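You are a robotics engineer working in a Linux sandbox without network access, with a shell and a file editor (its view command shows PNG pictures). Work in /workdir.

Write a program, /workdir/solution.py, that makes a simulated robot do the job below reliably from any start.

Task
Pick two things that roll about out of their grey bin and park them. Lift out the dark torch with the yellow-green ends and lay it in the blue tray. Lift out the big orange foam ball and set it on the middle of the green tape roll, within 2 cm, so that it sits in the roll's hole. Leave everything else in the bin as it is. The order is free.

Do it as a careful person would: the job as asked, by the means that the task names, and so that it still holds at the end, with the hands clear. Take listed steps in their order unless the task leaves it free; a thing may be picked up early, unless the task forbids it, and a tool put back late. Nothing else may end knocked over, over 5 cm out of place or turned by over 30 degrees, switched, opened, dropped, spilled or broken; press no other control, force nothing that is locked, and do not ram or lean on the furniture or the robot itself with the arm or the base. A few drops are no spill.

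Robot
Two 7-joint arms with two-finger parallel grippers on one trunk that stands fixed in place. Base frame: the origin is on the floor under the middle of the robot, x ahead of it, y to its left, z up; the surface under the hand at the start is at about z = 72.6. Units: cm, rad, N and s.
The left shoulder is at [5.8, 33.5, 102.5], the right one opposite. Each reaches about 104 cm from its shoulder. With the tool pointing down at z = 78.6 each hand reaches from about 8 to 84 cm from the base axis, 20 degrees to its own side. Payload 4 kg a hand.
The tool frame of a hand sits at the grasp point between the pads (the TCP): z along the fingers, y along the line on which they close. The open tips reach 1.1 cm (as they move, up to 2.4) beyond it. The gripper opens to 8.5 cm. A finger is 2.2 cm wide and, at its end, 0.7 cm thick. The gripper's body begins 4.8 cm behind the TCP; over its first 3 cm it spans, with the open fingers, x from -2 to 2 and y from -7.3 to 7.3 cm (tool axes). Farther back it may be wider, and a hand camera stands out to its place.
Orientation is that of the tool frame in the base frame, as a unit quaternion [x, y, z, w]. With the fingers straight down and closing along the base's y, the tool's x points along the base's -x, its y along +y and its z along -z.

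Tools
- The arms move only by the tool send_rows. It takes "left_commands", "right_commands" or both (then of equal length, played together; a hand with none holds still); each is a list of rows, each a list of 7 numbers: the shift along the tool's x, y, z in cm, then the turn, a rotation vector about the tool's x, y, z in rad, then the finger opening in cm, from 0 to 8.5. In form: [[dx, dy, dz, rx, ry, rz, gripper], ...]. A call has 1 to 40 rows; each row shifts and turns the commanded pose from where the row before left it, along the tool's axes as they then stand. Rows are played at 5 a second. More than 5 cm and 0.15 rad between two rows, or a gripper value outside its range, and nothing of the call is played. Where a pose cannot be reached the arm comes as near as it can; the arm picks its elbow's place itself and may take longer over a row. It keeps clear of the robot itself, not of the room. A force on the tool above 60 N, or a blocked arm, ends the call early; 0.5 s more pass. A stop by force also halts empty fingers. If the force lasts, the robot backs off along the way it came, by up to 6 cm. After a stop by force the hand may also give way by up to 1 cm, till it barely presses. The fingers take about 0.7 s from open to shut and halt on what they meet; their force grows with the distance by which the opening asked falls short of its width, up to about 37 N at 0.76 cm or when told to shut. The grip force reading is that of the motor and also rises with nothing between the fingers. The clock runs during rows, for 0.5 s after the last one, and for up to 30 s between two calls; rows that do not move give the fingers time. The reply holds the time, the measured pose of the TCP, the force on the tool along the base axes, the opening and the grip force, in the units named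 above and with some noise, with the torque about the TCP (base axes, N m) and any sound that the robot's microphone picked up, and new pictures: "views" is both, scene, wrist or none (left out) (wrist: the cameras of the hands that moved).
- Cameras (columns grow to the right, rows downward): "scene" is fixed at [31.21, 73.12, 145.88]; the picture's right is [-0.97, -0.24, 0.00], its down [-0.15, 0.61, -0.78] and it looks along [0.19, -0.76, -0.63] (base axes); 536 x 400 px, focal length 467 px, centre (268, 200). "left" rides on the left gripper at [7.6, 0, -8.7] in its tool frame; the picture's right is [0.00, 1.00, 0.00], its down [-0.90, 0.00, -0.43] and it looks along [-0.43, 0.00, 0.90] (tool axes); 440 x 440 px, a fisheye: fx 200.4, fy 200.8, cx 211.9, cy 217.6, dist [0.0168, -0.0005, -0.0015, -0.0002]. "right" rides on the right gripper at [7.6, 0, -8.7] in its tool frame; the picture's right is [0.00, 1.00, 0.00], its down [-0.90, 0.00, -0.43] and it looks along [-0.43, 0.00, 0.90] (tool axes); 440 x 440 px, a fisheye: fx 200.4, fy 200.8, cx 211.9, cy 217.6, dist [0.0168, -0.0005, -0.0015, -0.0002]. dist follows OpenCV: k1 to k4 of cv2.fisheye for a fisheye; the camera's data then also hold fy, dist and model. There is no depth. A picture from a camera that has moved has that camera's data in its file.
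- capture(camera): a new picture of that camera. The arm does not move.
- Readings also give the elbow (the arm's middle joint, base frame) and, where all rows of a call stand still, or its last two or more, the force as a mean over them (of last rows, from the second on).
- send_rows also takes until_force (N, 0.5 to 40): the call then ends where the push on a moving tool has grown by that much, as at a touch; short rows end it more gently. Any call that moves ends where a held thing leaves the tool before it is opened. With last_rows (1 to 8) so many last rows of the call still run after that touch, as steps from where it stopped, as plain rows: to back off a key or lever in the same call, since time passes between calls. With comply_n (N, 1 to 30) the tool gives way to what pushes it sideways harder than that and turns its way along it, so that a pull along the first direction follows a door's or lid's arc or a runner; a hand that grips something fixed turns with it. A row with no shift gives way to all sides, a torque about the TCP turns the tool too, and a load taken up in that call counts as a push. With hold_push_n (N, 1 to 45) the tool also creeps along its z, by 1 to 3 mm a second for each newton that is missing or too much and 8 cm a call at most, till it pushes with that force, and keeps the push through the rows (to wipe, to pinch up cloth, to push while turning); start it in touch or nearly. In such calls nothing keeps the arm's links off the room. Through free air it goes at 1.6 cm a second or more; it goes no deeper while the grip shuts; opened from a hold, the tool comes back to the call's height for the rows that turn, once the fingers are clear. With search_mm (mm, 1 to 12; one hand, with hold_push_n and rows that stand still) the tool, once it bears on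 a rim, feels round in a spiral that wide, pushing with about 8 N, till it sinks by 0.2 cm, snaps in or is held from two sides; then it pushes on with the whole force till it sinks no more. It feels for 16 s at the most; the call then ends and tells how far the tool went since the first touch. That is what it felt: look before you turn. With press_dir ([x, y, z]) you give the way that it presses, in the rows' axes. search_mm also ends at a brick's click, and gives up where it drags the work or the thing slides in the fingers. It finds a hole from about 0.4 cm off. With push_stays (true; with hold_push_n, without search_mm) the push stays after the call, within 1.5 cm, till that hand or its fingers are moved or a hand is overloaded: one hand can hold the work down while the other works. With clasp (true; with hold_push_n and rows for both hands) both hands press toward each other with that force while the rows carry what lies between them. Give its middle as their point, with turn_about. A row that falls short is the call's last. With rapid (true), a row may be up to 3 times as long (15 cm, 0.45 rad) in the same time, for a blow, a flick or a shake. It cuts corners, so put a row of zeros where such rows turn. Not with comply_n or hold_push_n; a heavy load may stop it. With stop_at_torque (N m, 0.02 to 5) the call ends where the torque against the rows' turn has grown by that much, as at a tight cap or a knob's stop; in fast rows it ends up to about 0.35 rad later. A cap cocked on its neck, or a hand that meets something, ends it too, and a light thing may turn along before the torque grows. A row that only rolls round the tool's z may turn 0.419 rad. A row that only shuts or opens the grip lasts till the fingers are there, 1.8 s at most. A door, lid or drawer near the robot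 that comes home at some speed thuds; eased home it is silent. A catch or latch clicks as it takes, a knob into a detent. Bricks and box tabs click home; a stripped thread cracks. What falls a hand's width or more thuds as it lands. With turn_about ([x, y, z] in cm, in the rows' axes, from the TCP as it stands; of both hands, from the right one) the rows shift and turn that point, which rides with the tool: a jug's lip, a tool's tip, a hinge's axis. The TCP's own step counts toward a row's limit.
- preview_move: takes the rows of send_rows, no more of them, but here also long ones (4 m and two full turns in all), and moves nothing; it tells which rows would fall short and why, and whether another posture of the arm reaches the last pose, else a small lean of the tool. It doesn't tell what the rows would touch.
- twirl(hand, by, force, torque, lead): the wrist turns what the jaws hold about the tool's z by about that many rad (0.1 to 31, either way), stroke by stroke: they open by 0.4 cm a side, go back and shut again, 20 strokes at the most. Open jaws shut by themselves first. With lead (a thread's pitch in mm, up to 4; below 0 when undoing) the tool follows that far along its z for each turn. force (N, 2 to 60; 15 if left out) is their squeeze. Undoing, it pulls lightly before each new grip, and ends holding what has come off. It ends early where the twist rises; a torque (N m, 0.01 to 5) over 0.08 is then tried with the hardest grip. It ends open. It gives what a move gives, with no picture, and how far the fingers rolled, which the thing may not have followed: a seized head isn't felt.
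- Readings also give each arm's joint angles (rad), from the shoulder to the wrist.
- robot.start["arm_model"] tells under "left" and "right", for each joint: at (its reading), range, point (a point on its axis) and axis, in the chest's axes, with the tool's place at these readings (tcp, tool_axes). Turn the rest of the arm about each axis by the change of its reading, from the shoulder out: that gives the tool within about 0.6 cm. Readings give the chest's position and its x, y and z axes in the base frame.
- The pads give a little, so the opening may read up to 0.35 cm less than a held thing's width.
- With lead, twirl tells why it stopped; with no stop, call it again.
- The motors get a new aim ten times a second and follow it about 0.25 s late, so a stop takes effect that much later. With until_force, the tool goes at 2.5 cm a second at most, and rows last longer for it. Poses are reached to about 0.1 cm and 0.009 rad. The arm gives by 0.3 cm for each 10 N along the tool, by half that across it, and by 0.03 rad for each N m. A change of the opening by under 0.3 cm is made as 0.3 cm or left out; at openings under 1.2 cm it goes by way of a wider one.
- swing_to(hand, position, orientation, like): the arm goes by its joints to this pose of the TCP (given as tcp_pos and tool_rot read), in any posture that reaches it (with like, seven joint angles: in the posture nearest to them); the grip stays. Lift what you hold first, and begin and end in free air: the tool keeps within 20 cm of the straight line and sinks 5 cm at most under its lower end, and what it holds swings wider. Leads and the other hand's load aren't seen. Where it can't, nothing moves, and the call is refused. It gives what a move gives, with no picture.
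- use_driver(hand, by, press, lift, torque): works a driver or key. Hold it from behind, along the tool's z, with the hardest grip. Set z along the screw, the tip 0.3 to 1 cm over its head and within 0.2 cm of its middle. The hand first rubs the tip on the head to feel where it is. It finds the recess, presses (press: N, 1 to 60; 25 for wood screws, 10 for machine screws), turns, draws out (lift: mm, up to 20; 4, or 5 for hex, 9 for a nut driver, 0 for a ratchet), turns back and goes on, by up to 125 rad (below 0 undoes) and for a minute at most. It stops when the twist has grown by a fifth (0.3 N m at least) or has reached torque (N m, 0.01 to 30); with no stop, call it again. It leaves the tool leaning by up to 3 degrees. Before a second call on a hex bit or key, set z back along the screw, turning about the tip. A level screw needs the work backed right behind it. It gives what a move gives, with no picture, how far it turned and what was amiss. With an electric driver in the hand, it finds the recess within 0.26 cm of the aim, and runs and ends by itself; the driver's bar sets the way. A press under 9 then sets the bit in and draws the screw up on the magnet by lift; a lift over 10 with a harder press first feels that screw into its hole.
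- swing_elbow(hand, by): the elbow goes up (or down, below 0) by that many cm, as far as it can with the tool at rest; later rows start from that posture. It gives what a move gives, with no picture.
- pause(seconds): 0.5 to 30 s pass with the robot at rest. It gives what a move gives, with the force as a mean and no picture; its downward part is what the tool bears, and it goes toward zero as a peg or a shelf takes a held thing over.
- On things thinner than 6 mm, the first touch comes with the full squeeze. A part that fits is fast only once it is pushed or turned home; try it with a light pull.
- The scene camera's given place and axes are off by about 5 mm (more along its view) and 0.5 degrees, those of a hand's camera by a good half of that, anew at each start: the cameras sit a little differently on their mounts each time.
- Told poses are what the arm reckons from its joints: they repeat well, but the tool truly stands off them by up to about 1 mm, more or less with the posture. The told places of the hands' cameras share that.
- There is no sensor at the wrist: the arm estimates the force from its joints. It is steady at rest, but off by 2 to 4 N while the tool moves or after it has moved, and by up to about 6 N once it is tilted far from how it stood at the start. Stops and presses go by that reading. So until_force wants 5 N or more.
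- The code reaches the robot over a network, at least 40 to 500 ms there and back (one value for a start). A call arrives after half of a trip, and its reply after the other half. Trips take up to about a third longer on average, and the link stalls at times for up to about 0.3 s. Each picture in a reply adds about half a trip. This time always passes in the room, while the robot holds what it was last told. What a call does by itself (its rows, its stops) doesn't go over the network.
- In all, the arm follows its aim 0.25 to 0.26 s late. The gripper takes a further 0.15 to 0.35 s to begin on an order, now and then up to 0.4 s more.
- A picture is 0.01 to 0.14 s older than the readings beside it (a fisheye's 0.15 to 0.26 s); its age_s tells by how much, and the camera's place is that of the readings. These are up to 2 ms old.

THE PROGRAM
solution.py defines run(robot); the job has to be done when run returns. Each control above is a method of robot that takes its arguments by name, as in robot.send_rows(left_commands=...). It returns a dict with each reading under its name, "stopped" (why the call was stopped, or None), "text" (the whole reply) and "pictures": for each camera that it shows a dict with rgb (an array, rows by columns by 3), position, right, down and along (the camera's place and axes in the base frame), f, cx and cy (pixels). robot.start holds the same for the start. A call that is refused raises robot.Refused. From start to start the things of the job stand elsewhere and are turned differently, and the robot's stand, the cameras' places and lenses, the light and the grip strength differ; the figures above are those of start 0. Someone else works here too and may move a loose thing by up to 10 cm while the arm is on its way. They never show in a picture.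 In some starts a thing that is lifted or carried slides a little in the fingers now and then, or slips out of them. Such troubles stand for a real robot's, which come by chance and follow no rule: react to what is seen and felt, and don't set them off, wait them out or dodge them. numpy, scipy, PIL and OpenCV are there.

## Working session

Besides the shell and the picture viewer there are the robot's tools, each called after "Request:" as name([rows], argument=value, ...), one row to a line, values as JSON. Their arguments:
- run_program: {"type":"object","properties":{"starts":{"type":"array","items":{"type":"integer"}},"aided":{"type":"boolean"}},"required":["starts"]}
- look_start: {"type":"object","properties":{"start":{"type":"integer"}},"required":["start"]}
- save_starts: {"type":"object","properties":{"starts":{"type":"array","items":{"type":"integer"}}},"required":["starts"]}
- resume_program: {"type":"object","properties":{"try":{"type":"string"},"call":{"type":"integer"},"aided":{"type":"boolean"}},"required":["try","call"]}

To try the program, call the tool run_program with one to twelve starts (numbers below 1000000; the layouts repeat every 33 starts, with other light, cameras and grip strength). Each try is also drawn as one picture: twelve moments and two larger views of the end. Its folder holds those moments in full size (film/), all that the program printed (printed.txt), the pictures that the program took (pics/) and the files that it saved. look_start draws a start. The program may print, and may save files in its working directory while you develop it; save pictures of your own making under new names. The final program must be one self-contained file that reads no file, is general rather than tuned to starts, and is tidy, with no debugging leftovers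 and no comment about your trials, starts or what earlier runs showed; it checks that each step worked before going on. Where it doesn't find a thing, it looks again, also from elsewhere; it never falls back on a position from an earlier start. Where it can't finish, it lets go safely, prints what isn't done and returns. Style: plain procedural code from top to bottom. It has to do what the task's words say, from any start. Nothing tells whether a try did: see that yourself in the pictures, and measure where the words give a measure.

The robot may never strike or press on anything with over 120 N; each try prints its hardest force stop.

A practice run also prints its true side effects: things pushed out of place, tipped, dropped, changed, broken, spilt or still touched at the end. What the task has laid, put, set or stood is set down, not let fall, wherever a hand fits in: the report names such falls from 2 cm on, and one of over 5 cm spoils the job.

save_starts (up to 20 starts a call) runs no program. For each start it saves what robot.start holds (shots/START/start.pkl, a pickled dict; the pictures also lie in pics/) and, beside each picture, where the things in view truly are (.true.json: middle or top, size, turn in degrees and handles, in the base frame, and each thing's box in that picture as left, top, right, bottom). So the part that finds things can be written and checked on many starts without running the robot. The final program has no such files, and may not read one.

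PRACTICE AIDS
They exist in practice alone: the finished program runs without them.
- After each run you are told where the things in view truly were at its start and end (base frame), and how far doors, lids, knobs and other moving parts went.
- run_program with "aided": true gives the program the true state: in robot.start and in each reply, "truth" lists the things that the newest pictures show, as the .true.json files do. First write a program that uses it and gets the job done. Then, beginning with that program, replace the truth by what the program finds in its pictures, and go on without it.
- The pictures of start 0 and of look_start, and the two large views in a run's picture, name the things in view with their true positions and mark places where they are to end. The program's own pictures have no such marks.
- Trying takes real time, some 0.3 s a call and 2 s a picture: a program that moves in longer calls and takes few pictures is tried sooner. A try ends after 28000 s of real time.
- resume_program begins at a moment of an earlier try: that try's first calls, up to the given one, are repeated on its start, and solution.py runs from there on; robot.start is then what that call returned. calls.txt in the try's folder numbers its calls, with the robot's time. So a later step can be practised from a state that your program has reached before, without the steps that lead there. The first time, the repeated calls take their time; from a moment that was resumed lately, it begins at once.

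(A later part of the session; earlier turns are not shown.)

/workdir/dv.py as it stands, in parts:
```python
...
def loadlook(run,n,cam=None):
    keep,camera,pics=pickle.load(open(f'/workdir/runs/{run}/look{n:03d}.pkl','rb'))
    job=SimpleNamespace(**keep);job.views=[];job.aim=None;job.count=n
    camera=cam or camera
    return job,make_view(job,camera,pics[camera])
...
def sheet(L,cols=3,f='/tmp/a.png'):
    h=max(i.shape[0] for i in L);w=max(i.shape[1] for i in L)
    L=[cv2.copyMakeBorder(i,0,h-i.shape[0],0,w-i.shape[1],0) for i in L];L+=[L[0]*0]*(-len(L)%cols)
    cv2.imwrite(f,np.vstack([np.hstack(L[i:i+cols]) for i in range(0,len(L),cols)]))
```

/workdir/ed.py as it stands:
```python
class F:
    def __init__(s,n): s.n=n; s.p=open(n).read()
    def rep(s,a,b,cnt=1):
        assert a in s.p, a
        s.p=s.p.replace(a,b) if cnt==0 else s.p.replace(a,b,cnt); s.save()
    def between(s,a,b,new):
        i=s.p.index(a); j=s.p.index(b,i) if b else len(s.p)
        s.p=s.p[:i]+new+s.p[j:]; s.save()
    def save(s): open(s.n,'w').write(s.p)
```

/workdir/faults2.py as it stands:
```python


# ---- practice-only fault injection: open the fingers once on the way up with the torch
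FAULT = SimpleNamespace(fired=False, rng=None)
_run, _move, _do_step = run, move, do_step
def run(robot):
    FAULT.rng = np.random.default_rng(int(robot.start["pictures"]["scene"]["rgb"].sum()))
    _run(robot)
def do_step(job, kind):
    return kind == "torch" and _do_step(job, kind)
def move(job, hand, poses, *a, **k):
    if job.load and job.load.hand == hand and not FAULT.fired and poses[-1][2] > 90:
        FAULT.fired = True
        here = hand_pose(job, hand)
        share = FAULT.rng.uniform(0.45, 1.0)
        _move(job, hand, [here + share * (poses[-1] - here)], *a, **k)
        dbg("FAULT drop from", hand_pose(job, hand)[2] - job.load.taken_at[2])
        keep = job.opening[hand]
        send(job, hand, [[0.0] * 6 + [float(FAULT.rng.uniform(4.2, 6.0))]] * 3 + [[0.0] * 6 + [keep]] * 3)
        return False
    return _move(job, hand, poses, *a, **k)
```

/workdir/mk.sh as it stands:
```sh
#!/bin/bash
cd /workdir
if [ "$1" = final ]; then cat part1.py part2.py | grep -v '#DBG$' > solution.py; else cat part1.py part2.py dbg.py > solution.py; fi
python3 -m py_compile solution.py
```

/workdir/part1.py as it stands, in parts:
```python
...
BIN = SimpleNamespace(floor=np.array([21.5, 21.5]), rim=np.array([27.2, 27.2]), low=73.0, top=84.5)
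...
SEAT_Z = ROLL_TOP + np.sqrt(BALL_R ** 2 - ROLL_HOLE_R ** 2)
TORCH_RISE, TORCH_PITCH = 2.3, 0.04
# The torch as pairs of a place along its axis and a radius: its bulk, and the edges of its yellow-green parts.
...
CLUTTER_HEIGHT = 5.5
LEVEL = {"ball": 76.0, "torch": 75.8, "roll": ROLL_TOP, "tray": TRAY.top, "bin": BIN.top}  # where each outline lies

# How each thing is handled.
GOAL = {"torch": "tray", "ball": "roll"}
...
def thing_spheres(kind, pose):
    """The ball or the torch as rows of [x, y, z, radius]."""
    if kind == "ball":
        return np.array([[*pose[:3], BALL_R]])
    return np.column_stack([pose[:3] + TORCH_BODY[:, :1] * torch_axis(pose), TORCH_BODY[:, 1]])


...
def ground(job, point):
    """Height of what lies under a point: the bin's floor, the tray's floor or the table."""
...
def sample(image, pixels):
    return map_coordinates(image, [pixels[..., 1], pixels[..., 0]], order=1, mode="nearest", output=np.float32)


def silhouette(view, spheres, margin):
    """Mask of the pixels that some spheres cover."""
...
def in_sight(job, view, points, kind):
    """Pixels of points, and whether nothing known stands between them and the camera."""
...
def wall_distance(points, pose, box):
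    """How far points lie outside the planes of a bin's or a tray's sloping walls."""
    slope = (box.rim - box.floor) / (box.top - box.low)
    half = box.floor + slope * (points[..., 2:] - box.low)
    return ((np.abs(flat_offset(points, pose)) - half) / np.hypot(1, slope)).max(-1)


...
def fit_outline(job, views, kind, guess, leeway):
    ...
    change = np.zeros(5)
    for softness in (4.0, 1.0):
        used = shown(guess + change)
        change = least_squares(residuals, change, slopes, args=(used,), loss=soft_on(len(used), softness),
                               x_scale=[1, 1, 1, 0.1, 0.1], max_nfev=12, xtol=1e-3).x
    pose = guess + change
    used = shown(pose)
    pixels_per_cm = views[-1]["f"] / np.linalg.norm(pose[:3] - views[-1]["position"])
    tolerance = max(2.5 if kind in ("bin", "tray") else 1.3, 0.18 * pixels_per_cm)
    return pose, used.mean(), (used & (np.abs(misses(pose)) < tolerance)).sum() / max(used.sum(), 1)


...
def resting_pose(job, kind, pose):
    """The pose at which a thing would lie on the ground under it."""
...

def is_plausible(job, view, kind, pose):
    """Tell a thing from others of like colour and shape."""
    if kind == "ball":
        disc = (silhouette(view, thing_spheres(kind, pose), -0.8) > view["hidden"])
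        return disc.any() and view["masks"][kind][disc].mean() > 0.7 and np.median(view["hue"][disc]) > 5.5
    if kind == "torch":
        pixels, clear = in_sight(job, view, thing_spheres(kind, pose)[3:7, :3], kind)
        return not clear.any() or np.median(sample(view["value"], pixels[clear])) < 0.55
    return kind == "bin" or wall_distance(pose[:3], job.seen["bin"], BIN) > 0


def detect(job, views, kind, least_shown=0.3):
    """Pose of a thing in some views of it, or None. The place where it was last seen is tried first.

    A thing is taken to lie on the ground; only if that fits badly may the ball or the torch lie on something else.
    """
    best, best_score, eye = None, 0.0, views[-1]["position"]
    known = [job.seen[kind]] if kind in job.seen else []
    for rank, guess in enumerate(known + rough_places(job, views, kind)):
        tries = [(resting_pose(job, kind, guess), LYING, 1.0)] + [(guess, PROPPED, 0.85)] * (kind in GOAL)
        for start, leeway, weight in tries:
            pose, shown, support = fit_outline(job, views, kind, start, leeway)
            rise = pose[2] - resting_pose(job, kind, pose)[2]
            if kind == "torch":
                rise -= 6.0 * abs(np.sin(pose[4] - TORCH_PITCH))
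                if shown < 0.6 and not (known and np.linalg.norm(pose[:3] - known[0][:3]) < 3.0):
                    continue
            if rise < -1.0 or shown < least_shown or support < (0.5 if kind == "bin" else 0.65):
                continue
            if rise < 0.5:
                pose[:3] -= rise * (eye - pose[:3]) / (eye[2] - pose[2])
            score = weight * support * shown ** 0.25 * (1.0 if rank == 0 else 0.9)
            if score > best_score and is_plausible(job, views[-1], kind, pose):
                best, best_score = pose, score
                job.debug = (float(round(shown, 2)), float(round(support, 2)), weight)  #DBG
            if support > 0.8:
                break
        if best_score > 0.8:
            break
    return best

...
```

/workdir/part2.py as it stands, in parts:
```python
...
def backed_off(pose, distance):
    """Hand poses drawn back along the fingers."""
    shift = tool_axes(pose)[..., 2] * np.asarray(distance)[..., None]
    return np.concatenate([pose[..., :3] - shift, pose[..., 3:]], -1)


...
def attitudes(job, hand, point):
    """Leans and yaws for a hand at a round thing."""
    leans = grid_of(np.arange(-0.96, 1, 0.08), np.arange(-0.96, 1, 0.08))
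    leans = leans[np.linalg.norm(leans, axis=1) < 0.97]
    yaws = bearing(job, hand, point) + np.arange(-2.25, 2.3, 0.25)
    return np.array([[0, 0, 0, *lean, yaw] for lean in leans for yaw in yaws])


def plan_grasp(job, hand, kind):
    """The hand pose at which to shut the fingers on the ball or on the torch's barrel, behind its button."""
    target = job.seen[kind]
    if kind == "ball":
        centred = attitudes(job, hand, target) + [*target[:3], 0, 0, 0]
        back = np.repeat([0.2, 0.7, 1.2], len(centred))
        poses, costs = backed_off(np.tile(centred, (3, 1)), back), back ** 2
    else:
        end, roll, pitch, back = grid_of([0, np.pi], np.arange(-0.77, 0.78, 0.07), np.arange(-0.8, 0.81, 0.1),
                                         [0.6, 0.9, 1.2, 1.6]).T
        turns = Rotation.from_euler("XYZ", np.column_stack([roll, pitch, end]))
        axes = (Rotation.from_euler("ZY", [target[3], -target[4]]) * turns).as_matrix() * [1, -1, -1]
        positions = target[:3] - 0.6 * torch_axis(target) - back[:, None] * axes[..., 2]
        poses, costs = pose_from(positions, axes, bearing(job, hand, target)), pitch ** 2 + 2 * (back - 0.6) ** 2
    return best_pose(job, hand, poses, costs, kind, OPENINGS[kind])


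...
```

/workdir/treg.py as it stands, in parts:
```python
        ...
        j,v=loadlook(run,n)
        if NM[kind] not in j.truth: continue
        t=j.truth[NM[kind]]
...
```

View /tmp/a.png

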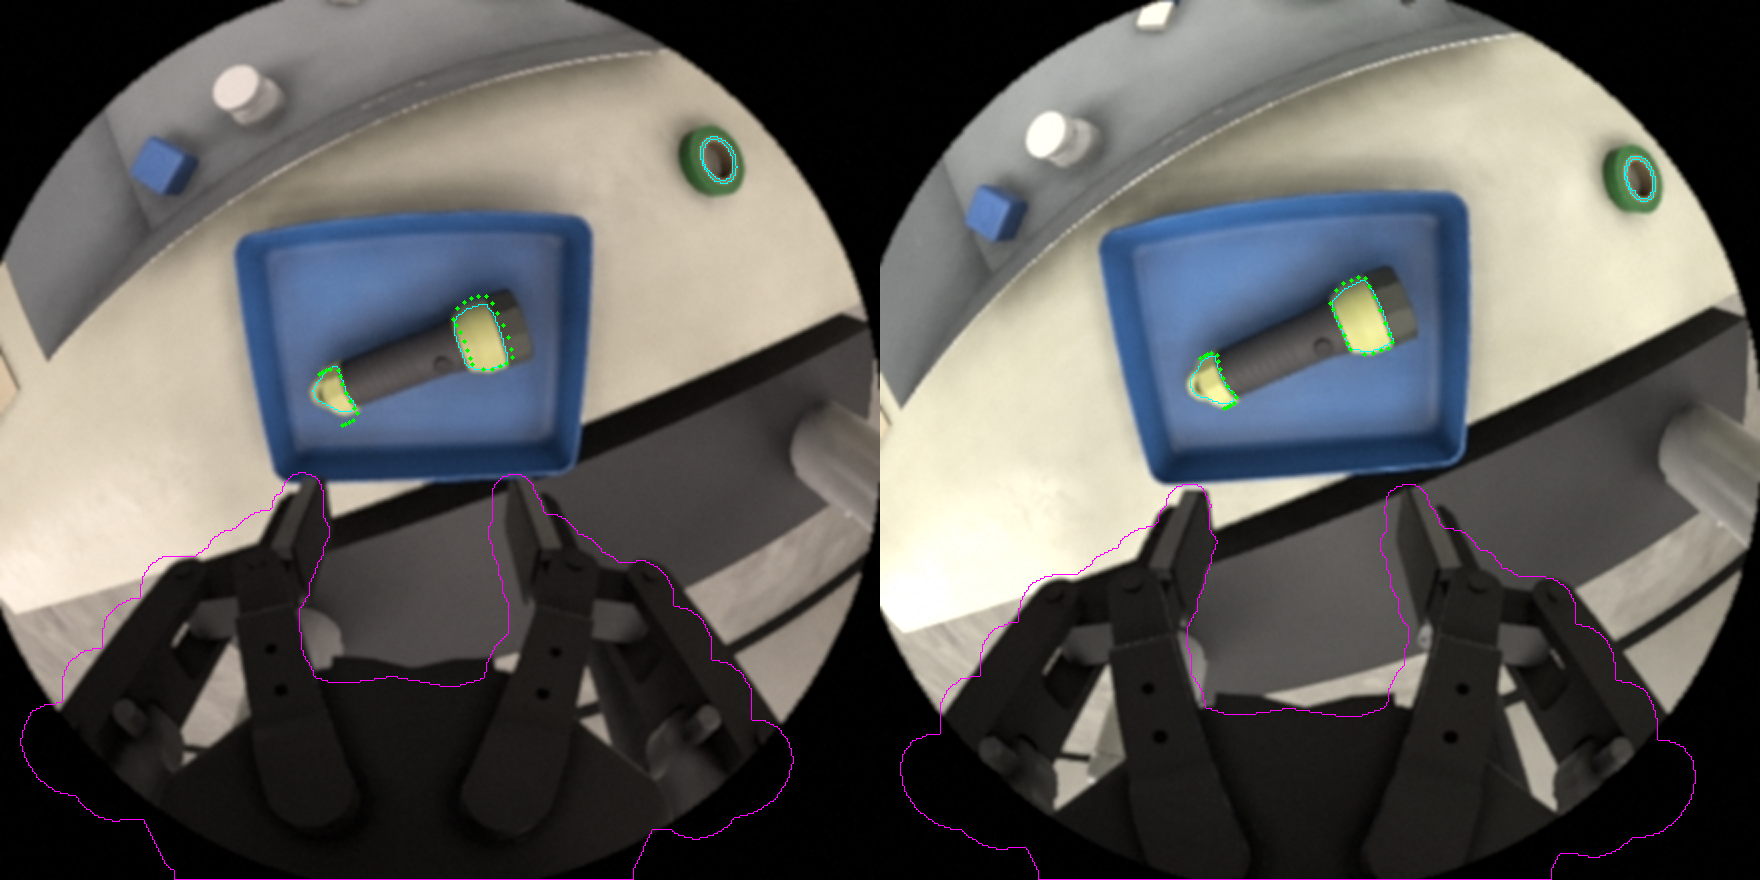

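```bash
cd /workdir && python3 - <<'EOF'
from ed import F
f=F('part1.py')
f.rep('''    tolerance = max(2.5 if kind in ("bin", "tray") else 1.3, 0.18 * pixels_per_cm)
''','''    tolerance = max(EDGE_PIXELS[kind], 0.18 * pixels_per_cm)
''')
f.rep('''"bin": BIN.top}  # where each outline lies
''','''"bin": BIN.top}  # where each outline lies
EDGE_PIXELS = {"ball": 1.3, "torch": 1.9, "roll": 1.3, "tray": 2.5, "bin": 2.5}  # how far its colour may end from it
''')
f.between('def is_plausible','def detect','''def rise_of(job, kind, pose):
    """How far a thing's underside is above the ground."""
    rise = pose[2] - resting_pose(job, kind, pose)[2]
    if kind == "torch":
        tilt = pose[4] - TORCH_PITCH
        rise += TORCH_RISE * (1 - abs(np.cos(tilt))) - TORCH_END * abs(np.sin(tilt))
    return rise


def is_plausible(job, view, kind, pose, shown):
    """Tell a thing from others of like colour and shape. One end of the torch counts only where it is expected."""
    if kind == "ball":
        disc = silhouette(view, thing_spheres(kind, pose), -0.8) > view["hidden"]
        return disc.any() and view["masks"][kind][disc].mean() > 0.7 and np.median(view["hue"][disc]) > 5.5
    if kind == "torch":
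        expected = kind in job.seen and np.linalg.norm(pose[:3] - job.seen[kind][:3]) < 3.0
        pixels, clear = in_sight(job, view, thing_spheres(kind, pose)[3:7, :3], kind)
        dark = not clear.any() or np.median(sample(view["value"], pixels[clear])) < 0.55
        return dark and (expected or shown > 0.6)
    return kind == "bin" or wall_distance(pose[:3], job.seen["bin"], BIN) > 0


''')
f.between('''            rise = pose[2] - resting_pose(job, kind, pose)[2]
            if kind == "torch":
                rise -= 6''','''            if rise < -1.0''','''            rise = rise_of(job, kind, pose)
''')
f.rep('is_plausible(job, views[-1], kind, pose):','is_plausible(job, views[-1], kind, pose, shown):')
f.rep('TORCH_RISE, TORCH_PITCH = 2.3, 0.04','TORCH_RISE, TORCH_PITCH, TORCH_END = 2.3, 0.04, 6.8')
f=F('part2.py')
f.rep('''        centred = attitudes(job, hand, target) + [*target[:3], 0, 0, 0]
        back = np.repeat([0.2, 0.7, 1.2], len(centred))
        poses, costs = backed_off(np.tile(centred, (3, 1)), back), back ** 2
''','''        low = attitudes(job, hand, target) + [*target[:2], target[2] - 0.5, 0, 0, 0]
        back = np.repeat([0.6, 1.1, 1.6], len(low))
        poses, costs = backed_off(np.tile(low, (3, 1)), back), (back - 0.4) ** 2
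''')
f.rep('''shut the fingers on the ball or on the torch's barrel, behind its button."""''','''shut the fingers: just under the ball's middle, or behind the torch's button."""''')
EOF
./mk.sh && python3 treg.py 010 011 012 2>&1 | tail -40; cat faults2.py >> solution.py
```

```text
010_start22 8 torch [ 0.19  0.   -0.27] (1.0, 1.0, 0.85)
010_start22 9 torch [ 0.16 -0.03 -0.17] (1.0, 1.0, 0.85)
010_start22 10 torch [ 0.14 -0.09 -0.23] (1.0, 0.86, 0.85)
010_start22 13 torch [ 0.04 -0.04 -0.49] (1.0, 1.0, 0.85)
010_start22 14 torch [ 0.07 -0.04 -0.23] (1.0, 1.0, 0.85)
010_start22 15 torch [ 0.1  -0.07 -0.39] (1.0, 0.86, 0.85)
012_start66 23 ball [-0.01 -0.15  0.  ] (1.0, 0.65, 1.0)
012_start66 24 ball [ 0.03 -0.01  0.  ] (1.0, 0.72, 1.0)
012_start72 24 torch [-4.91  5.84 -7.2 ] (0.49, 0.78, 1.0)
Traceback (most recent call last):
  File "/workdir/treg.py", line 16, in <module>
    k={'tray':'torch','roll':'ball'}[kind];q=detect(j,[v],k)
                                             ~~~~~~^^^^^^^^^
  File "/workdir/solution.py", line 430, in detect
    for rank, guess in enumerate(known + rough_places(job, views, kind)):
                                         ~~~~~~~~~~~~^^^^^^^^^^^^^^^^^^
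  File "/workdir/solution.py", line 321, in rough_places
    pixels, clear = in_sight(job, view, points, kind)
                    ~~~~~~~~^^^^^^^^^^^^^^^^^^^^^^^^^
  File "/workdir/solution.py", line 224, in in_sight
    in_bin = wall_distance(points, job.seen["bin"], BIN) < 0
                                   ~~~~~~~~^^^^^^^
KeyError: 'bin'
```

```bash
cd /workdir && sed -i "s/        if NM\[kind\] not in j.truth: continue/        if NM[kind] not in j.truth or 'bin' not in j.seen: continue/" treg.py && python3 treg.py 007 008 009 011 2>&1 | tail -12; tail -5 solution.py
```

```text
torch 191 err mean 0.37 max 0.73 support pct [0.76 0.96 1.   1.  ]
tray 153 err mean 0.28 max 0.57 support pct [0.89 0.97 1.   1.  ]
ball 163 err mean 0.20 max 0.67 support pct [0.98 1.   1.   1.  ]
roll 63 err mean 0.18 max 0.42 support pct [0.85 0.88 0.96 1.  ]
roll none 31 [('007_start1', 21), ('007_start2', 21), ('007_start3', 21), ('007_start4', 21), ('007_start5', 21), ('007_start6', 21), ('008_start10', 21), ('008_start11', 22), ('008_start12', 22), ('008_start13', 22), ('008_start14', 23), ('008_start7', 20), ('008_start7', 21), ('008_start8', 21), ('008_start9', 21), ('009_start12', 21), ('009_start15', 21), ('009_start16', 21), ('009_start17', 21), ('009_start18', 29), ('011_start33', 21), ('011_start35', 21), ('011_start39', 21), ('011_start41', 21), ('011_start42', 21), ('011_start43', 21), ('011_start45', 21), ('011_start47', 21), ('011_start49', 21), ('011_start51', 21)]
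        dbg("FAULT drop from", hand_pose(job, hand)[2] - job.load.taken_at[2])
        keep = job.opening[hand]
        send(job, hand, [[0.0] * 6 + [float(FAULT.rng.uniform(4.2, 6.0))]] * 3 + [[0.0] * 6 + [keep]] * 3)
        return False
    return _move(job, hand, poses, *a, **k)
```

Request:
run_program(starts=[100,102,104,106,110,112,114,116,118,119], aided=true)

```text
start 100: the program ran to its end; ended at 101 s after 61 calls; force stops 0; side effects: none; picture: runs/013_start100/film.png
truly, at the start (base frame, cm): torch middle [70.7, 18.0, 75.3], turned -4.0 degrees; sorting tray middle [35.7, 25.4, 74.0], turned 179.0 degrees; big foam ball middle [91.8, -15.4, 76.3], turned 54.0 degrees; insulating tape middle [43.4, -30.5, 72.9], turned 76.0 degrees; pill bottle lid middle [58.3, 9.5, 77.7], turned 110.0 degrees; toy block middle [58.4, 18.2, 74.5], turned -62.0 degrees; stacking cup middle [62.0, -13.0, 75.1], turned -90.0 degrees; pill bottle middle [58.3, 9.5, 75.5], turned 110.0 degrees; long toy block middle [72.5, -14.5, 74.5], turned -75.0 degrees; sleeved eraser middle [66.5, -1.5, 73.6], turned -40.0 degrees; long toy block middle [58.0, -49.0, 73.5], turned -65.0 degrees; marker cap middle [78.9, -7.2, 73.9], turned 158.0 degrees; small eraser middle [83.4, 20.3, 73.7], turned -86.0 degrees
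truly, at the end (base frame, cm): torch middle [35.6, 25.6, 74.7], turned -81.0 degrees; sorting tray middle [35.7, 25.4, 74.0], turned 179.0 degrees; big foam ball middle [91.8, -15.4, 76.3], turned 54.0 degrees; insulating tape middle [43.4, -30.5, 72.9], turned 76.0 degrees; clip box middle [55.5, -57.2, 73.3], turned -10.0 degrees; long toy block middle [58.0, -49.0, 73.5], turned -65.0 degrees; kitchen scale tare button middle [56.4, -77.0, 73.9], slid to -0.0 (shut 0.0, open 0.2); kitchen scale middle [65.0, -71.5, 72.9], turned -90.0 degrees
truly, parts that move: kitchen scale tare button slides from 0 (shut) to 2 (open) mm: -0 at the start, -0 to -0 on the way, -0 at the end; tape measure tab slides from 0 (shut) to 110 (open) mm: -0 at the start, -0 to -0 on the way, -0 at the end; torch button slides from 0 (shut) to 2 (open) mm: -0 at the start, -0 to -0 on the way, -0 at the end; peg jaw turns from 0 (shut) to 22 (open) degrees: -0 at the start, -0 to -0 on the way, -0 at the end
The torch is not in the fingers.
Done: the torch rests at the tray.
Not done: the ball is not at the roll.

start 102: the program ran to its end; ended at 119 s after 61 calls; force stops 0; side effects: none; picture: runs/013_start102/film.png
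truly, at the start (base frame, cm): torch middle [70.7, 18.0, 75.3], turned -4.0 degrees; sorting tray middle [35.4, 19.6, 74.0], turned 20.0 degrees; big foam ball middle [86.3, -13.7, 76.3], turned -119.0 degrees; insulating tape middle [41.1, -26.0, 72.9], turned 53.0 degrees; toy block middle [58.4, 18.2, 74.5], turned -62.0 degrees; pill bottle lid middle [58.3, 9.5, 77.7], turned 110.0 degrees; pill bottle middle [58.3, 9.5, 75.5], turned 110.0 degrees; stacking cup middle [62.0, -13.0, 75.1], turned -90.0 degrees; long toy block middle [72.5, -14.5, 74.5], turned -75.0 degrees; sleeved eraser middle [66.5, -1.5, 73.6], turned -40.0 degrees; marker cap middle [78.9, -7.2, 73.9], turned 158.0 degrees; long toy block middle [58.0, -49.0, 73.5], turned -65.0 degrees; small eraser middle [83.4, 20.3, 73.7], turned -86.0 degrees; small pale toy block middle [86.7, 20.1, 74.3], turned -82.0 degrees; marker middle [80.9, -2.5, 73.7], turned 158.0 degrees
truly, at the end (base frame, cm): torch middle [35.6, 20.0, 74.7], turned -60.0 degrees; sorting tray middle [35.4, 19.6, 74.0], turned 20.0 degrees; big foam ball middle [86.3, -13.7, 76.3], turned -119.0 degrees; insulating tape middle [41.1, -26.0, 72.9], turned 53.0 degrees; clip box middle [55.5, -57.2, 73.3], turned -10.0 degrees; long toy block middle [58.0, -49.0, 73.5], turned -65.0 degrees; kitchen scale tare button middle [56.4, -77.0, 73.9], slid to -0.0 (shut 0.0, open 0.2); kitchen scale middle [65.0, -71.5, 72.9], turned -90.0 degrees; torch button middle [37.2, 18.4, 76.7], slid to -0.0 (shut 0.0, open 0.2)
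truly, parts that move: kitchen scale tare button slides from 0 (shut) to 2 (open) mm: -0 at the start, -0 to -0 on the way, -0 at the end; tape measure tab slides from 0 (shut) to 110 (open) mm: -0 at the start, -0 to -0 on the way, -0 at the end; torch button slides from 0 (shut) to 2 (open) mm: -0 at the start, -0 to -0 on the way, -0 at the end; peg jaw turns from 0 (shut) to 22 (open) degrees: -0 at the start, -0 to -0 on the way, -0 at the end
The torch is not in the fingers.
Done: the torch rests at the tray.
Not done: the ball is not at the roll.

start 104: the program ran to its end; ended at 114 s after 61 calls; force stops 0; side effects: none; picture: runs/013_start104/film.png
truly, at the start (base frame, cm): torch middle [70.7, 23.0, 75.3], turned -4.0 degrees; sorting tray middle [35.5, 30.2, 74.0], turned -158.0 degrees; big foam ball middle [85.9, -12.4, 76.3], turned 6.0 degrees; insulating tape middle [41.2, -25.9, 72.9], turned -3.0 degrees; pill bottle lid middle [58.3, 14.5, 77.7], turned 110.0 degrees; toy block middle [58.4, 23.2, 74.5], turned -62.0 degrees; pill bottle middle [58.3, 14.5, 75.5], turned 110.0 degrees; stacking cup middle [62.0, -8.0, 75.1], turned -90.0 degrees; long toy block middle [58.0, -44.0, 73.5], turned -65.0 degrees; long toy block middle [72.5, -9.5, 74.5], turned -75.0 degrees; sleeved eraser middle [66.5, 3.5, 73.6], turned -40.0 degrees; clip box middle [55.5, -52.2, 73.3], turned -10.0 degrees; checker board middle [72.5, -45.0, 72.5], turned -86.0 degrees
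truly, at the end (base frame, cm): torch middle [35.9, 30.7, 74.7], turned -58.0 degrees; sorting tray middle [35.5, 30.2, 74.0], turned -158.0 degrees; big foam ball middle [85.9, -12.4, 76.3], turned 6.0 degrees; insulating tape middle [41.2, -25.9, 72.9], turned -3.0 degrees; clip box middle [55.5, -52.2, 73.3], turned -10.0 degrees; long toy block middle [58.0, -44.0, 73.5], turned -65.0 degrees; kitchen scale tare button middle [56.4, -72.0, 73.9], slid to -0.0 (shut 0.0, open 0.2); kitchen scale middle [65.0, -66.5, 72.9], turned -90.0 degrees
truly, parts that move: kitchen scale tare button slides from 0 (shut) to 2 (open) mm: -0 at the start, -0 to -0 on the way, -0 at the end; tape measure tab slides from 0 (shut) to 110 (open) mm: -0 at the start, -0 to -0 on the way, -0 at the end; torch button slides from 0 (shut) to 2 (open) mm: -0 at the start, -0 to -0 on the way, -0 at the end; peg jaw turns from 0 (shut) to 22 (open) degrees: -0 at the start, -0 to -0 on the way, -0 at the end
The torch is not in the fingers.
Done: the torch rests at the tray.
Not done: the ball is not at the roll.

start 106: the program ran to its end; ended at 121 s after 61 calls; force stops 0; side effects: none; picture: runs/013_start106/film.png
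truly, at the start (base frame, cm): torch middle [70.7, 23.0, 75.3], turned -4.0 degrees; sorting tray middle [38.5, 16.5, 74.0], turned 100.0 degrees; big foam ball middle [89.1, -12.8, 76.3], turned -179.0 degrees; insulating tape middle [47.5, -24.6, 72.9], turned 50.0 degrees; pill bottle lid middle [58.3, 14.5, 77.7], turned 110.0 degrees; stacking cup middle [62.0, -8.0, 75.1], turned -90.0 degrees; pill bottle middle [58.3, 14.5, 75.5], turned 110.0 degrees; toy block middle [58.4, 23.2, 74.5], turned -62.0 degrees; long toy block middle [58.0, -44.0, 73.5], turned -65.0 degrees; long toy block middle [72.5, -9.5, 74.5], turned -75.0 degrees; clip box middle [55.5, -52.2, 73.3], turned -10.0 degrees; sleeved eraser middle [66.5, 3.5, 73.6], turned -40.0 degrees
truly, at the end (base frame, cm): torch middle [36.2, 16.3, 74.7], turned -30.0 degrees; sorting tray middle [38.5, 16.5, 74.0], turned 100.0 degrees; big foam ball middle [89.1, -12.8, 76.3], turned -179.0 degrees; insulating tape middle [47.5, -24.6, 72.9], turned 50.0 degrees; clip box middle [55.5, -52.2, 73.3], turned -10.0 degrees; long toy block middle [58.0, -44.0, 73.5], turned -65.0 degrees; kitchen scale tare button middle [56.4, -72.0, 73.9], slid to -0.0 (shut 0.0, open 0.2); kitchen scale middle [65.0, -66.5, 72.9], turned -90.0 degrees
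truly, parts that move: kitchen scale tare button slides from 0 (shut) to 2 (open) mm: -0 at the start, -0 to -0 on the way, -0 at the end; torch button slides from 0 (shut) to 2 (open) mm: -0 at the start, -0 to -0 on the way, -0 at the end; tape measure tab slides from 0 (shut) to 110 (open) mm: -0 at the start, -0 to -0 on the way, -0 at the end; peg jaw turns from 0 (shut) to 22 (open) degrees: -0 at the start, -0 to -0 on the way, -0 at the end
The torch is not in the fingers.
Done: the torch rests at the tray.
Not done: the ball is not at the roll.

start 110: the program ran to its end; ended at 166 s after 102 calls; force stops 0; side effects: torch was dropped, not set down; torch was let fall 14 cm into its place; picture: runs/013_start110/film.png
truly, at the start (base frame, cm): torch middle [65.7, 18.0, 75.3], turned -4.0 degrees; sorting tray middle [34.9, 8.5, 74.0], turned 173.0 degrees; big foam ball middle [75.9, -15.3, 76.3], turned 85.0 degrees; insulating tape middle [24.4, -19.2, 72.9], turned -124.0 degrees; pill bottle lid middle [53.3, 9.5, 77.7], turned 110.0 degrees; toy block middle [53.4, 18.2, 74.5], turned -62.0 degrees; pill bottle middle [53.3, 9.5, 75.5], turned 110.0 degrees; torch button middle [67.8, 17.2, 77.3], slid to -0.0 (shut 0.0, open 0.2); stacking cup middle [57.0, -13.0, 75.1], turned -90.0 degrees; sleeved eraser middle [61.5, -1.5, 73.6], turned -40.0 degrees; long toy block middle [67.5, -14.5, 74.5], turned -75.0 degrees; small eraser middle [78.4, 20.3, 73.7], turned -86.0 degrees; small pale toy block middle [81.7, 20.1, 74.3], turned -82.0 degrees; tape measure middle [81.6, 11.9, 74.9], turned -10.0 degrees; long toy block middle [53.0, -49.0, 73.5], turned -65.0 degrees; marker cap middle [73.9, -7.2, 73.9],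 turned 158.0 degrees
truly, at the end (base frame, cm): torch middle [83.2, 18.3, 75.8], turned -171.0 degrees; sorting tray middle [34.9, 8.5, 74.0], turned 173.0 degrees; big foam ball middle [75.9, -15.3, 76.3], turned 85.0 degrees; insulating tape middle [24.4, -19.2, 72.9], turned -124.0 degrees; clip box middle [50.5, -57.2, 73.3], turned -10.0 degrees; long toy block middle [53.0, -49.0, 73.5], turned -65.0 degrees; kitchen scale tare button middle [51.4, -77.0, 73.9], slid to -0.0 (shut 0.0, open 0.2); kitchen scale middle [60.0, -71.5, 72.9], turned -90.0 degrees; checker board middle [67.5, -50.0, 72.5], turned -86.0 degrees
truly, parts that move: torch button slides from 0 (shut) to 2 (open) mm: -0 at the start, -0 to -0 on the way, -0 at the end; kitchen scale tare button slides from 0 (shut) to 2 (open) mm: -0 at the start, -0 to -0 on the way, -0 at the end; tape measure tab slides from 0 (shut) to 110 (open) mm: -0 at the start, -0 to -0 on the way, -0 at the end; peg jaw turns from 0 (shut) to 22 (open) degrees: -0 at the start, -0 to -0 on the way, -0 at the end
The torch is not in the fingers.
The hand met something on its way down to the torch.
The hand met something on its way down to the torch.
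The hand met something on its way down to the torch.
The hand met something on its way down to the torch.
The hand met something on its way down to the torch.
The hand met something on its way down to the torch.
The hand met something on its way down to the torch.
Not done: the torch is not at the tray.
Not done: the ball is not at the roll.

start 112: the program ran to its end; ended at 143 s after 95 calls; force stops 0; side effects: none; picture: runs/013_start112/film.png
truly, at the start (base frame, cm): torch middle [65.7, 23.0, 75.3], turned -4.0 degrees; sorting tray middle [37.2, 23.7, 74.0], turned -1.0 degrees; big foam ball middle [83.4, -12.1, 76.3], turned 67.0 degrees; insulating tape middle [37.0, -7.8, 72.9], turned -27.0 degrees; pill bottle lid middle [53.3, 14.5, 77.7], turned 110.0 degrees; toy block middle [53.4, 23.2, 74.5], turned -62.0 degrees; pill bottle middle [53.3, 14.5, 75.5], turned 110.0 degrees; torch button middle [67.8, 22.2, 77.3], slid to -0.0 (shut 0.0, open 0.2); stacking cup middle [57.0, -8.0, 75.1], turned -90.0 degrees; sleeved eraser middle [61.5, 3.5, 73.6], turned -40.0 degrees; long toy block middle [67.5, -9.5, 74.5], turned -75.0 degrees; small eraser middle [78.4, 25.3, 73.7], turned -86.0 degrees
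truly, at the end (base frame, cm): torch middle [35.0, 23.6, 74.7], turned 69.0 degrees; sorting tray middle [37.2, 23.7, 74.0], turned -1.0 degrees; big foam ball middle [83.4, -12.1, 76.3], turned 67.0 degrees; insulating tape middle [37.0, -7.8, 72.9], turned -27.0 degrees; clip box middle [50.5, -52.2, 73.3], turned -10.0 degrees; long toy block middle [53.0, -44.0, 73.5], turned -65.0 degrees; kitchen scale tare button middle [51.4, -72.0, 73.9], slid to -0.0 (shut 0.0, open 0.2); kitchen scale middle [60.0, -66.5, 72.9], turned -90.0 degrees; checker board middle [67.5, -45.0, 72.5], turned -86.0 degrees; toy block middle [52.8, 23.4, 74.5], turned -60.0 degrees
truly, parts that move: torch button slides from 0 (shut) to 2 (open) mm: -0 at the start, -0 to -0 on the way, -0 at the end; kitchen scale tare button slides from 0 (shut) to 2 (open) mm: -0 at the start, -0 to -0 on the way, -0 at the end; tape measure tab slides from 0 (shut) to 110 (open) mm: -0 at the start, -0 to -0 on the way, -0 at the end; peg jaw turns from 0 (shut) to 22 (open) degrees: -0 at the start, -0 to -0 on the way, -0 at the end
The torch is not in the fingers.
The torch is not in the fingers.
The torch is not in the fingers.
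Done: the torch rests at the tray.
Not done: the ball is not at the roll.

start 114: the program ran to its end; ended at 354 s after 261 calls; force stops 0; side effects: none; picture: runs/013_start114/film.png
truly, at the start (base frame, cm): torch middle [65.7, 13.0, 75.3], turned -4.0 degrees; sorting tray middle [35.4, 24.5, 74.0], turned 83.0 degrees; big foam ball middle [77.0, -21.5, 76.3], turned -172.0 degrees; insulating tape middle [31.9, -13.7, 72.9], turned 51.0 degrees; stacking cup middle [57.0, -18.0, 75.1], turned -90.0 degrees; long toy block middle [67.5, -19.5, 74.5], turned -75.0 degrees; sleeved eraser middle [61.5, -6.5, 73.6], turned -40.0 degrees; pill bottle lid middle [53.3, 4.5, 77.7], turned 110.0 degrees; toy block middle [53.4, 13.2, 74.5], turned -62.0 degrees; pill bottle middle [53.3, 4.5, 75.5], turned 110.0 degrees; marker cap middle [73.9, -12.2, 73.9], turned 158.0 degrees; marker middle [75.9, -7.5, 73.7], turned 158.0 degrees
truly, at the end (base frame, cm): torch middle [69.8, 12.8, 81.5], turned -176.0 degrees; sorting tray middle [35.4, 24.5, 74.0], turned 83.0 degrees; big foam ball middle [77.0, -21.5, 76.3], turned -172.0 degrees; insulating tape middle [31.9, -13.7, 72.9], turned 51.0 degrees; clip box middle [50.5, -62.2, 73.3], turned -10.0 degrees; long toy block middle [53.0, -54.0, 73.5], turned -65.0 degrees; kitchen scale tare button middle [51.4, -82.0, 73.9], slid to -0.0 (shut 0.0, open 0.2); checker board middle [67.5, -55.0, 72.5], turned -86.0 degrees; kitchen scale middle [60.0, -76.5, 72.9], turned -90.0 degrees; eraser middle [56.2, 82.4, 73.8], turned -10.0 degrees; felt pen cap middle [52.7, 87.3, 73.7], turned 172.0 degrees
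truly, parts that move: kitchen scale tare button slides from 0 (shut) to 2 (open) mm: -0 at the start, -0 to -0 on the way, -0 at the end; tape measure tab slides from 0 (shut) to 110 (open) mm: -0 at the start, -0 to -0 on the way, -0 at the end; torch button slides from 0 (shut) to 2 (open) mm: -0 at the start, -0 to -0 on the way, -0 at the end; peg jaw turns from 0 (shut) to 22 (open) degrees: -0 at the start, -0 to -0 on the way, -0 at the end; SCAN button slides from 0 (shut) to 2 (open) mm: -0 at the start, -0 to -0 on the way, -0 at the end; CAL button slides from 0 (shut) to 2 (open) mm: -0 at the start, -0 to -0 on the way, -0 at the end; CLR button slides from 0 (shut) to 2 (open) mm: -0 at the start, -0 to -0 on the way, -0 at the end; console power switch turns from -22 (shut) to 22 (open) degrees: -22 at the start, -22 to -22 on the way, -22 at the end
The torch is not in the fingers.
The torch or its tray is nowhere to be seen.
Not done: the torch is not at the tray.
Not done: the ball is not at the roll.

start 116: the program ran to its end; ended at 170 s after 102 calls; force stops 0; side effects: torch was dropped, not set down; picture: runs/013_start116/film.png
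truly, at the start (base frame, cm): torch middle [65.7, 18.0, 75.3], turned -4.0 degrees; sorting tray middle [35.3, 37.5, 74.0], turned -87.0 degrees; big foam ball middle [80.8, -15.7, 76.3], turned 155.0 degrees; insulating tape middle [38.6, -37.4, 72.9], turned 151.0 degrees; toy block middle [53.4, 18.2, 74.5], turned -62.0 degrees; pill bottle lid middle [53.3, 9.5, 77.7], turned 110.0 degrees; stacking cup middle [57.0, -13.0, 75.1], turned -90.0 degrees; pill bottle middle [53.3, 9.5, 75.5], turned 110.0 degrees; long toy block middle [67.5, -14.5, 74.5], turned -75.0 degrees; sleeved eraser middle [61.5, -1.5, 73.6], turned -40.0 degrees; marker cap middle [73.9, -7.2, 73.9], turned 158.0 degrees; small eraser middle [78.4, 20.3, 73.7], turned -86.0 degrees; marker middle [75.9, -2.5, 73.7], turned 158.0 degrees; small pale toy block middle [81.7, 20.1, 74.3], turned -82.0 degrees; long toy block middle [53.0, -49.0, 73.5], turned -65.0 degrees; tape measure middle [81.6, 11.9, 74.9], turned -10.0 degrees
truly, at the end (base frame, cm): torch middle [83.2, 16.8, 75.9], turned 167.0 degrees; sorting tray middle [35.3, 37.5, 74.0], turned -87.0 degrees; big foam ball middle [80.8, -15.7, 76.3], turned 155.0 degrees; insulating tape middle [38.6, -37.4, 72.9], turned 151.0 degrees; clip box middle [50.5, -57.2, 73.3], turned -10.0 degrees; long toy block middle [53.0, -49.0, 73.5], turned -65.0 degrees; kitchen scale tare button middle [51.4, -77.0, 73.9], slid to -0.0 (shut 0.0, open 0.2); kitchen scale middle [60.0, -71.5, 72.9], turned -90.0 degrees; checker board middle [67.5, -50.0, 72.5], turned -86.0 degrees
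truly, parts that move: kitchen scale tare button slides from 0 (shut) to 2 (open) mm: -0 at the start, -0 to -0 on the way, -0 at the end; tape measure tab slides from 0 (shut) to 110 (open) mm: -0 at the start, -0 to -0 on the way, -0 at the end; torch button slides from 0 (shut) to 2 (open) mm: -0 at the start, -0 to -0 on the way, -0 at the end; peg jaw turns from 0 (shut) to 22 (open) degrees: -0 at the start, -0 to -0 on the way, -0 at the end
The torch is not in the fingers.
The hand met something on its way down to the torch.
The hand met something on its way down to the torch.
The hand met something on its way down to the torch.
The hand met something on its way down to the torch.
The hand met something on its way down to the torch.
The hand met something on its way down to the torch.
The hand met something on its way down to the torch.
Not done: the torch is not at the tray.
Not done: the ball is not at the roll.

start 118: the program ran to its end; ended at 118 s after 61 calls; force stops 0; side effects: none; picture: runs/013_start118/film.png
truly, at the start (base frame, cm): torch middle [70.7, 23.0, 75.3], turned -4.0 degrees; sorting tray middle [35.9, 17.4, 74.0], turned -152.0 degrees; big foam ball middle [86.7, -9.2, 76.3], turned 20.0 degrees; insulating tape middle [45.6, -6.3, 72.9], turned 17.0 degrees; toy block middle [58.4, 23.2, 74.5], turned -62.0 degrees; pill bottle lid middle [58.3, 14.5, 77.7], turned 110.0 degrees; stacking cup middle [62.0, -8.0, 75.1], turned -90.0 degrees; pill bottle middle [58.3, 14.5, 75.5], turned 110.0 degrees; long toy block middle [72.5, -9.5, 74.5], turned -75.0 degrees; sleeved eraser middle [66.5, 3.5, 73.6], turned -40.0 degrees; marker cap middle [78.9, -2.2, 73.9], turned 158.0 degrees; small eraser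 middle [83.4, 25.3, 73.7], turned -86.0 degrees; marker middle [80.9, 2.5, 73.7], turned 158.0 degrees; long toy block middle [58.0, -44.0, 73.5], turned -65.0 degrees; small pale toy block middle [86.7, 25.1, 74.3], turned -82.0 degrees; tape measure middle [86.6, 16.9, 74.9], turned -10.0 degrees
truly, at the end (base frame, cm): torch middle [36.0, 17.5, 74.7], turned -53.0 degrees; sorting tray middle [36.1, 17.6, 74.0], turned -152.0 degrees; big foam ball middle [86.7, -9.2, 76.3], turned 20.0 degrees; insulating tape middle [45.6, -6.3, 72.9], turned 17.0 degrees; clip box middle [55.5, -52.2, 73.3], turned -10.0 degrees; long toy block middle [58.0, -44.0, 73.5], turned -65.0 degrees; kitchen scale tare button middle [56.4, -72.0, 73.9], slid to -0.0 (shut 0.0, open 0.2); kitchen scale middle [65.0, -66.5, 72.9], turned -90.0 degrees
truly, parts that move: kitchen scale tare button slides from 0 (shut) to 2 (open) mm: -0 at the start, -0 to -0 on the way, -0 at the end; torch button slides from 0 (shut) to 2 (open) mm: -0 at the start, -0 to -0 on the way, -0 at the end; tape measure tab slides from 0 (shut) to 110 (open) mm: -0 at the start, -0 to -0 on the way, -0 at the end; peg jaw turns from 0 (shut) to 22 (open) degrees: -0 at the start, -0 to -0 on the way, -0 at the end
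The torch is not in the fingers.
Done: the torch rests at the tray.
Not done: the ball is not at the roll.

start 119: the program ran to its end; ended at 165 s after 103 calls; force stops 0; side effects: pill bottle tipped; pill bottle was pushed out of place; picture: runs/013_start119/film.png
truly, at the start (base frame, cm): torch middle [65.7, 18.0, 75.3], turned -4.0 degrees; sorting tray middle [31.7, 2.4, 74.0], turned -21.0 degrees; big foam ball middle [85.1, -14.4, 76.3], turned 146.0 degrees; insulating tape middle [33.8, -31.0, 72.9], turned -157.0 degrees; pill bottle lid middle [53.3, 9.5, 77.7], turned 110.0 degrees; pill bottle middle [53.3, 9.5, 75.5], turned 110.0 degrees; toy block middle [53.4, 18.2, 74.5], turned -62.0 degrees; torch button middle [67.8, 17.2, 77.3], slid to -0.0 (shut 0.0, open 0.2); long toy block middle [53.0, -49.0, 73.5], turned -65.0 degrees; sleeved eraser middle [61.5, -1.5, 73.6], turned -40.0 degrees; stacking cup middle [57.0, -13.0, 75.1], turned -90.0 degrees; checker board middle [67.5, -50.0, 72.5], turned -86.0 degrees; clip box middle [50.5, -57.2, 73.3], turned -10.0 degrees; long toy block middle [67.5, -14.5, 74.5], turned -75.0 degrees; small eraser middle [78.4, 20.3, 73.7], turned -86.0 degrees; tape measure middle [81.6, 11.9, 74.9], turned -10.0 degrees
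truly, at the end (base frame, cm): torch middle [32.1, 1.7, 74.7], turned 78.0 degrees; sorting tray middle [31.5, 2.5, 74.0], turned -21.0 degrees; big foam ball middle [85.1, -14.4, 76.3], turned 146.0 degrees; insulating tape middle [33.8, -31.0, 72.9], turned -157.0 degrees; clip box middle [50.5, -57.2, 73.3], turned -10.0 degrees; long toy block middle [53.0, -49.0, 73.5], turned -65.0 degrees; kitchen scale tare button middle [51.4, -77.0, 73.9], slid to -0.0 (shut 0.0, open 0.2); kitchen scale middle [60.0, -71.5, 72.9], turned -90.0 degrees; checker board middle [67.5, -50.0, 72.5], turned -86.0 degrees
truly, parts that move: torch button slides from 0 (shut) to 2 (open) mm: -0 at the start, -0 to -0 on the way, -0 at the end; kitchen scale tare button slides from 0 (shut) to 2 (open) mm: -0 at the start, -0 to -0 on the way, -0 at the end; tape measure tab slides from 0 (shut) to 110 (open) mm: -0 at the start, -0 to -0 on the way, -0 at the end; peg jaw turns from 0 (shut) to 22 (open) degrees: -0 at the start, -0 to -0 on the way, -0 at the end
The torch is not in the fingers.
The torch is not in the fingers.
The torch is not in the fingers.
Done: the torch rests at the tray.
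Not done: the ball is not at the roll.
```

```bash
cd /workdir && for r in 110 116; do grep -A22 FAULT runs/013_start$r/log.txt | cut -c1-175; done; python3 - <<'EOF'
from dv import *
L=[]
for r,n in (('013_start110',7),('013_start110',9),('013_start116',7),('013_start116',9),('013_start114',7),('013_start114',8)):
    job,v=loadlook(r,n)
    L.append(cv2.resize(v['rgb'][...,::-1],(600,600)))
sheet(L,3)
EOF
```

```text
FAULT drop from 16.63420400250628
t40 l [64.6  17.95 92.75  0.   -0.05 -0.06] F [0.7, 1.2, -0.3] w 2.05 0.1 heard: click, thud
attempt failed
t41 l [64.59 17.96 92.99  0.   -0.05 -0.06] F [0.6, 0.6, 0.0] w 2.05 0.1
t43 l [ 57.16  17.92 103.02  -0.    -0.    -0.14] F [-0.3, 1.0, -0.2] w 2.05 0.1
   #7 left torch [83.63 18.41 75.3  -3.05  0.04] (1.0, 0.84, 1.0) truth [82.4, 18.2, 76.6] -175.0
   bin [71.09  1.04 84.5   0.    0.  ] (0.58, 0.77, 1.0)
   plan torch [83.81 18.43 76.4   0.03 -0.36  0.09] cost 5.34 opening 6.0 reach 68.8
t46 l [ 57.18  17.93 103.01  -0.    -0.    -0.14] F [-0.3, 1.2, -0.1] w 6.05 0.2
t48 l [77.6  17.74 92.99  0.04 -0.36  0.09] F [-0.5, 0.2, -0.7] w 6.05 0.1
   #8 left torch [82.39 18.23 75.3  -3.07  0.04] (1.0, 0.97, 1.0) truth [82.4, 18.2, 76.6] -175.0
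   plan torch [82.68 18.25 76.12  0.03 -0.36  0.07] cost 4.97 opening 6.0 reach 67.7
t56 l [80.67 18.13 81.23  0.02 -0.36  0.08] F [-0.1, 1.6, 0.5] w 6.05 0.0
   #9 left torch [82.16 18.09 76.3  -3.06  0.19] (1.0, 0.95, 0.85) truth [82.4, 18.2, 76.6] -175.0
t60 l [82.37 17.86 78.73  0.01 -0.37  0.06] F [-1.1, 2.3, 2.9] w 6.05 0.1 stopped in row 12 (left hand): the force on the tool changed by as much as was asked; the commanded p
   move left to [82.45 18.11 77.12  0.03 -0.36  0.07] miss [-0.08 -0.25  1.61 -0.01 -0.01 -0.01]
attempt failed
t63 l [ 74.08  18.   102.89  -0.06  -0.29  -0.11] F [1.5, 0.7, 0.4] w 6.05 0.0
   #10 left torch [83.04 18.35 75.3  -3.03  0.04] (1.0, 1.0, 1.0) truth [82.8, 18.4, 76.5] -172.0
   bin [71.05  1.05 84.5   0.    0.  ] (0.66, 0.86, 1.0)
   plan torch [83.32 18.38 76.12  0.04 -0.36  0.12] cost 3.52 opening 6.0 reach 68.4
t66 l [77.01 17.59 93.13  0.04 -0.36  0.11] F [0.4, 2.8, -0.8] w 6.05 0.1
   #11 left torch [82.85 18.4  75.3  -3.02  0.04] (1.0, 1.0, 1.0) truth [82.8, 18.4, 76.5] -172.0
FAULT drop from 15.894086924985757
t40 l [64.48 17.88 92.1  -0.   -0.04 -0.06] F [0.7, 0.5, -0.3] w 1.96 0.1 heard: thud
attempt failed
t42 l [64.38 17.95 92.99 -0.   -0.04 -0.06] F [0.3, 0.7, 0.2] w 1.96 0.0
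t44 l [ 57.06  17.77 102.98   0.     0.    -0.14] F [0.0, -2.0, 0.0] w 1.96 0.0
   #7 left torch [84.   18.54 75.31  2.87  0.04] (1.0, 0.86, 1.0) truth [83.8, 18.4, 76.0] 166.0
   bin [71.1   1.13 84.5   0.    0.  ] (0.57, 0.96, 1.0)
   plan torch [84.15 18.42 76.4  -0.03 -0.36 -0.29] cost 5.66 opening 6.0 reach 68.5
t47 l [ 57.07  17.77 102.95   0.     0.01  -0.14] F [0.1, -1.9, -0.2] w 5.96 0.0
t49 l [77.9  18.95 93.16 -0.03 -0.37 -0.29] F [-0.1, -0.9, 0.7] w 5.96 0.0
   move left to [77.83 19.01 93.   -0.03 -0.36 -0.29] miss [ 0.07 -0.06  0.16  0.   -0.   -0.  ]
   #8 left torch [83.55 18.47 75.3   2.88  0.04] (1.0, 1.0, 1.0) truth [83.8, 18.4, 76.0] 166.0
   plan torch [83.7  18.35 76.4  -0.03 -0.37 -0.28] cost 5.38 opening 6.0 reach 68.1
t56 l [81.68 18.55 81.54 -0.03 -0.37 -0.28] F [-0.6, 0.8, 1.9] w 5.96 0.0
   #9 left torch [83.38 18.47 75.63  2.89  0.09] (1.0, 0.84, 0.85) truth [83.8, 18.4, 76.0] 166.0
t60 l [83.3  18.32 78.91 -0.05 -0.37 -0.28] F [0.0, 1.2, 1.9] w 5.96 0.0 stopped in row 9 (left hand): the force on the tool changed by as much as was asked; the commanded pos
   move left to [83.53 18.35 76.72 -0.03 -0.37 -0.28] miss [-0.23 -0.03  2.19 -0.02 -0.   -0.  ]
attempt failed
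t63 l [ 73.86  18.26 103.05  -0.06  -0.29  -0.1 ] F [-0.4, 1.0, 0.7] w 5.96 0.0
   move left to [ 74.    18.47 103.    -0.06  -0.29  -0.11] miss [-0.14 -0.21  0.05  0.   -0.    0.  ]
   #10 left torch [83.59 18.45 75.3   2.89  0.04] (1.0, 1.0, 1.0) truth [83.8, 18.4, 76.0] 166.0
   bin [71.07  1.16 84.5   0.    0.  ] (0.65, 0.94, 1.0)
   plan torch [83.74 18.33 76.4  -0.03 -0.36 -0.27] cost 5.07 opening 6.0 reach 68.2
```

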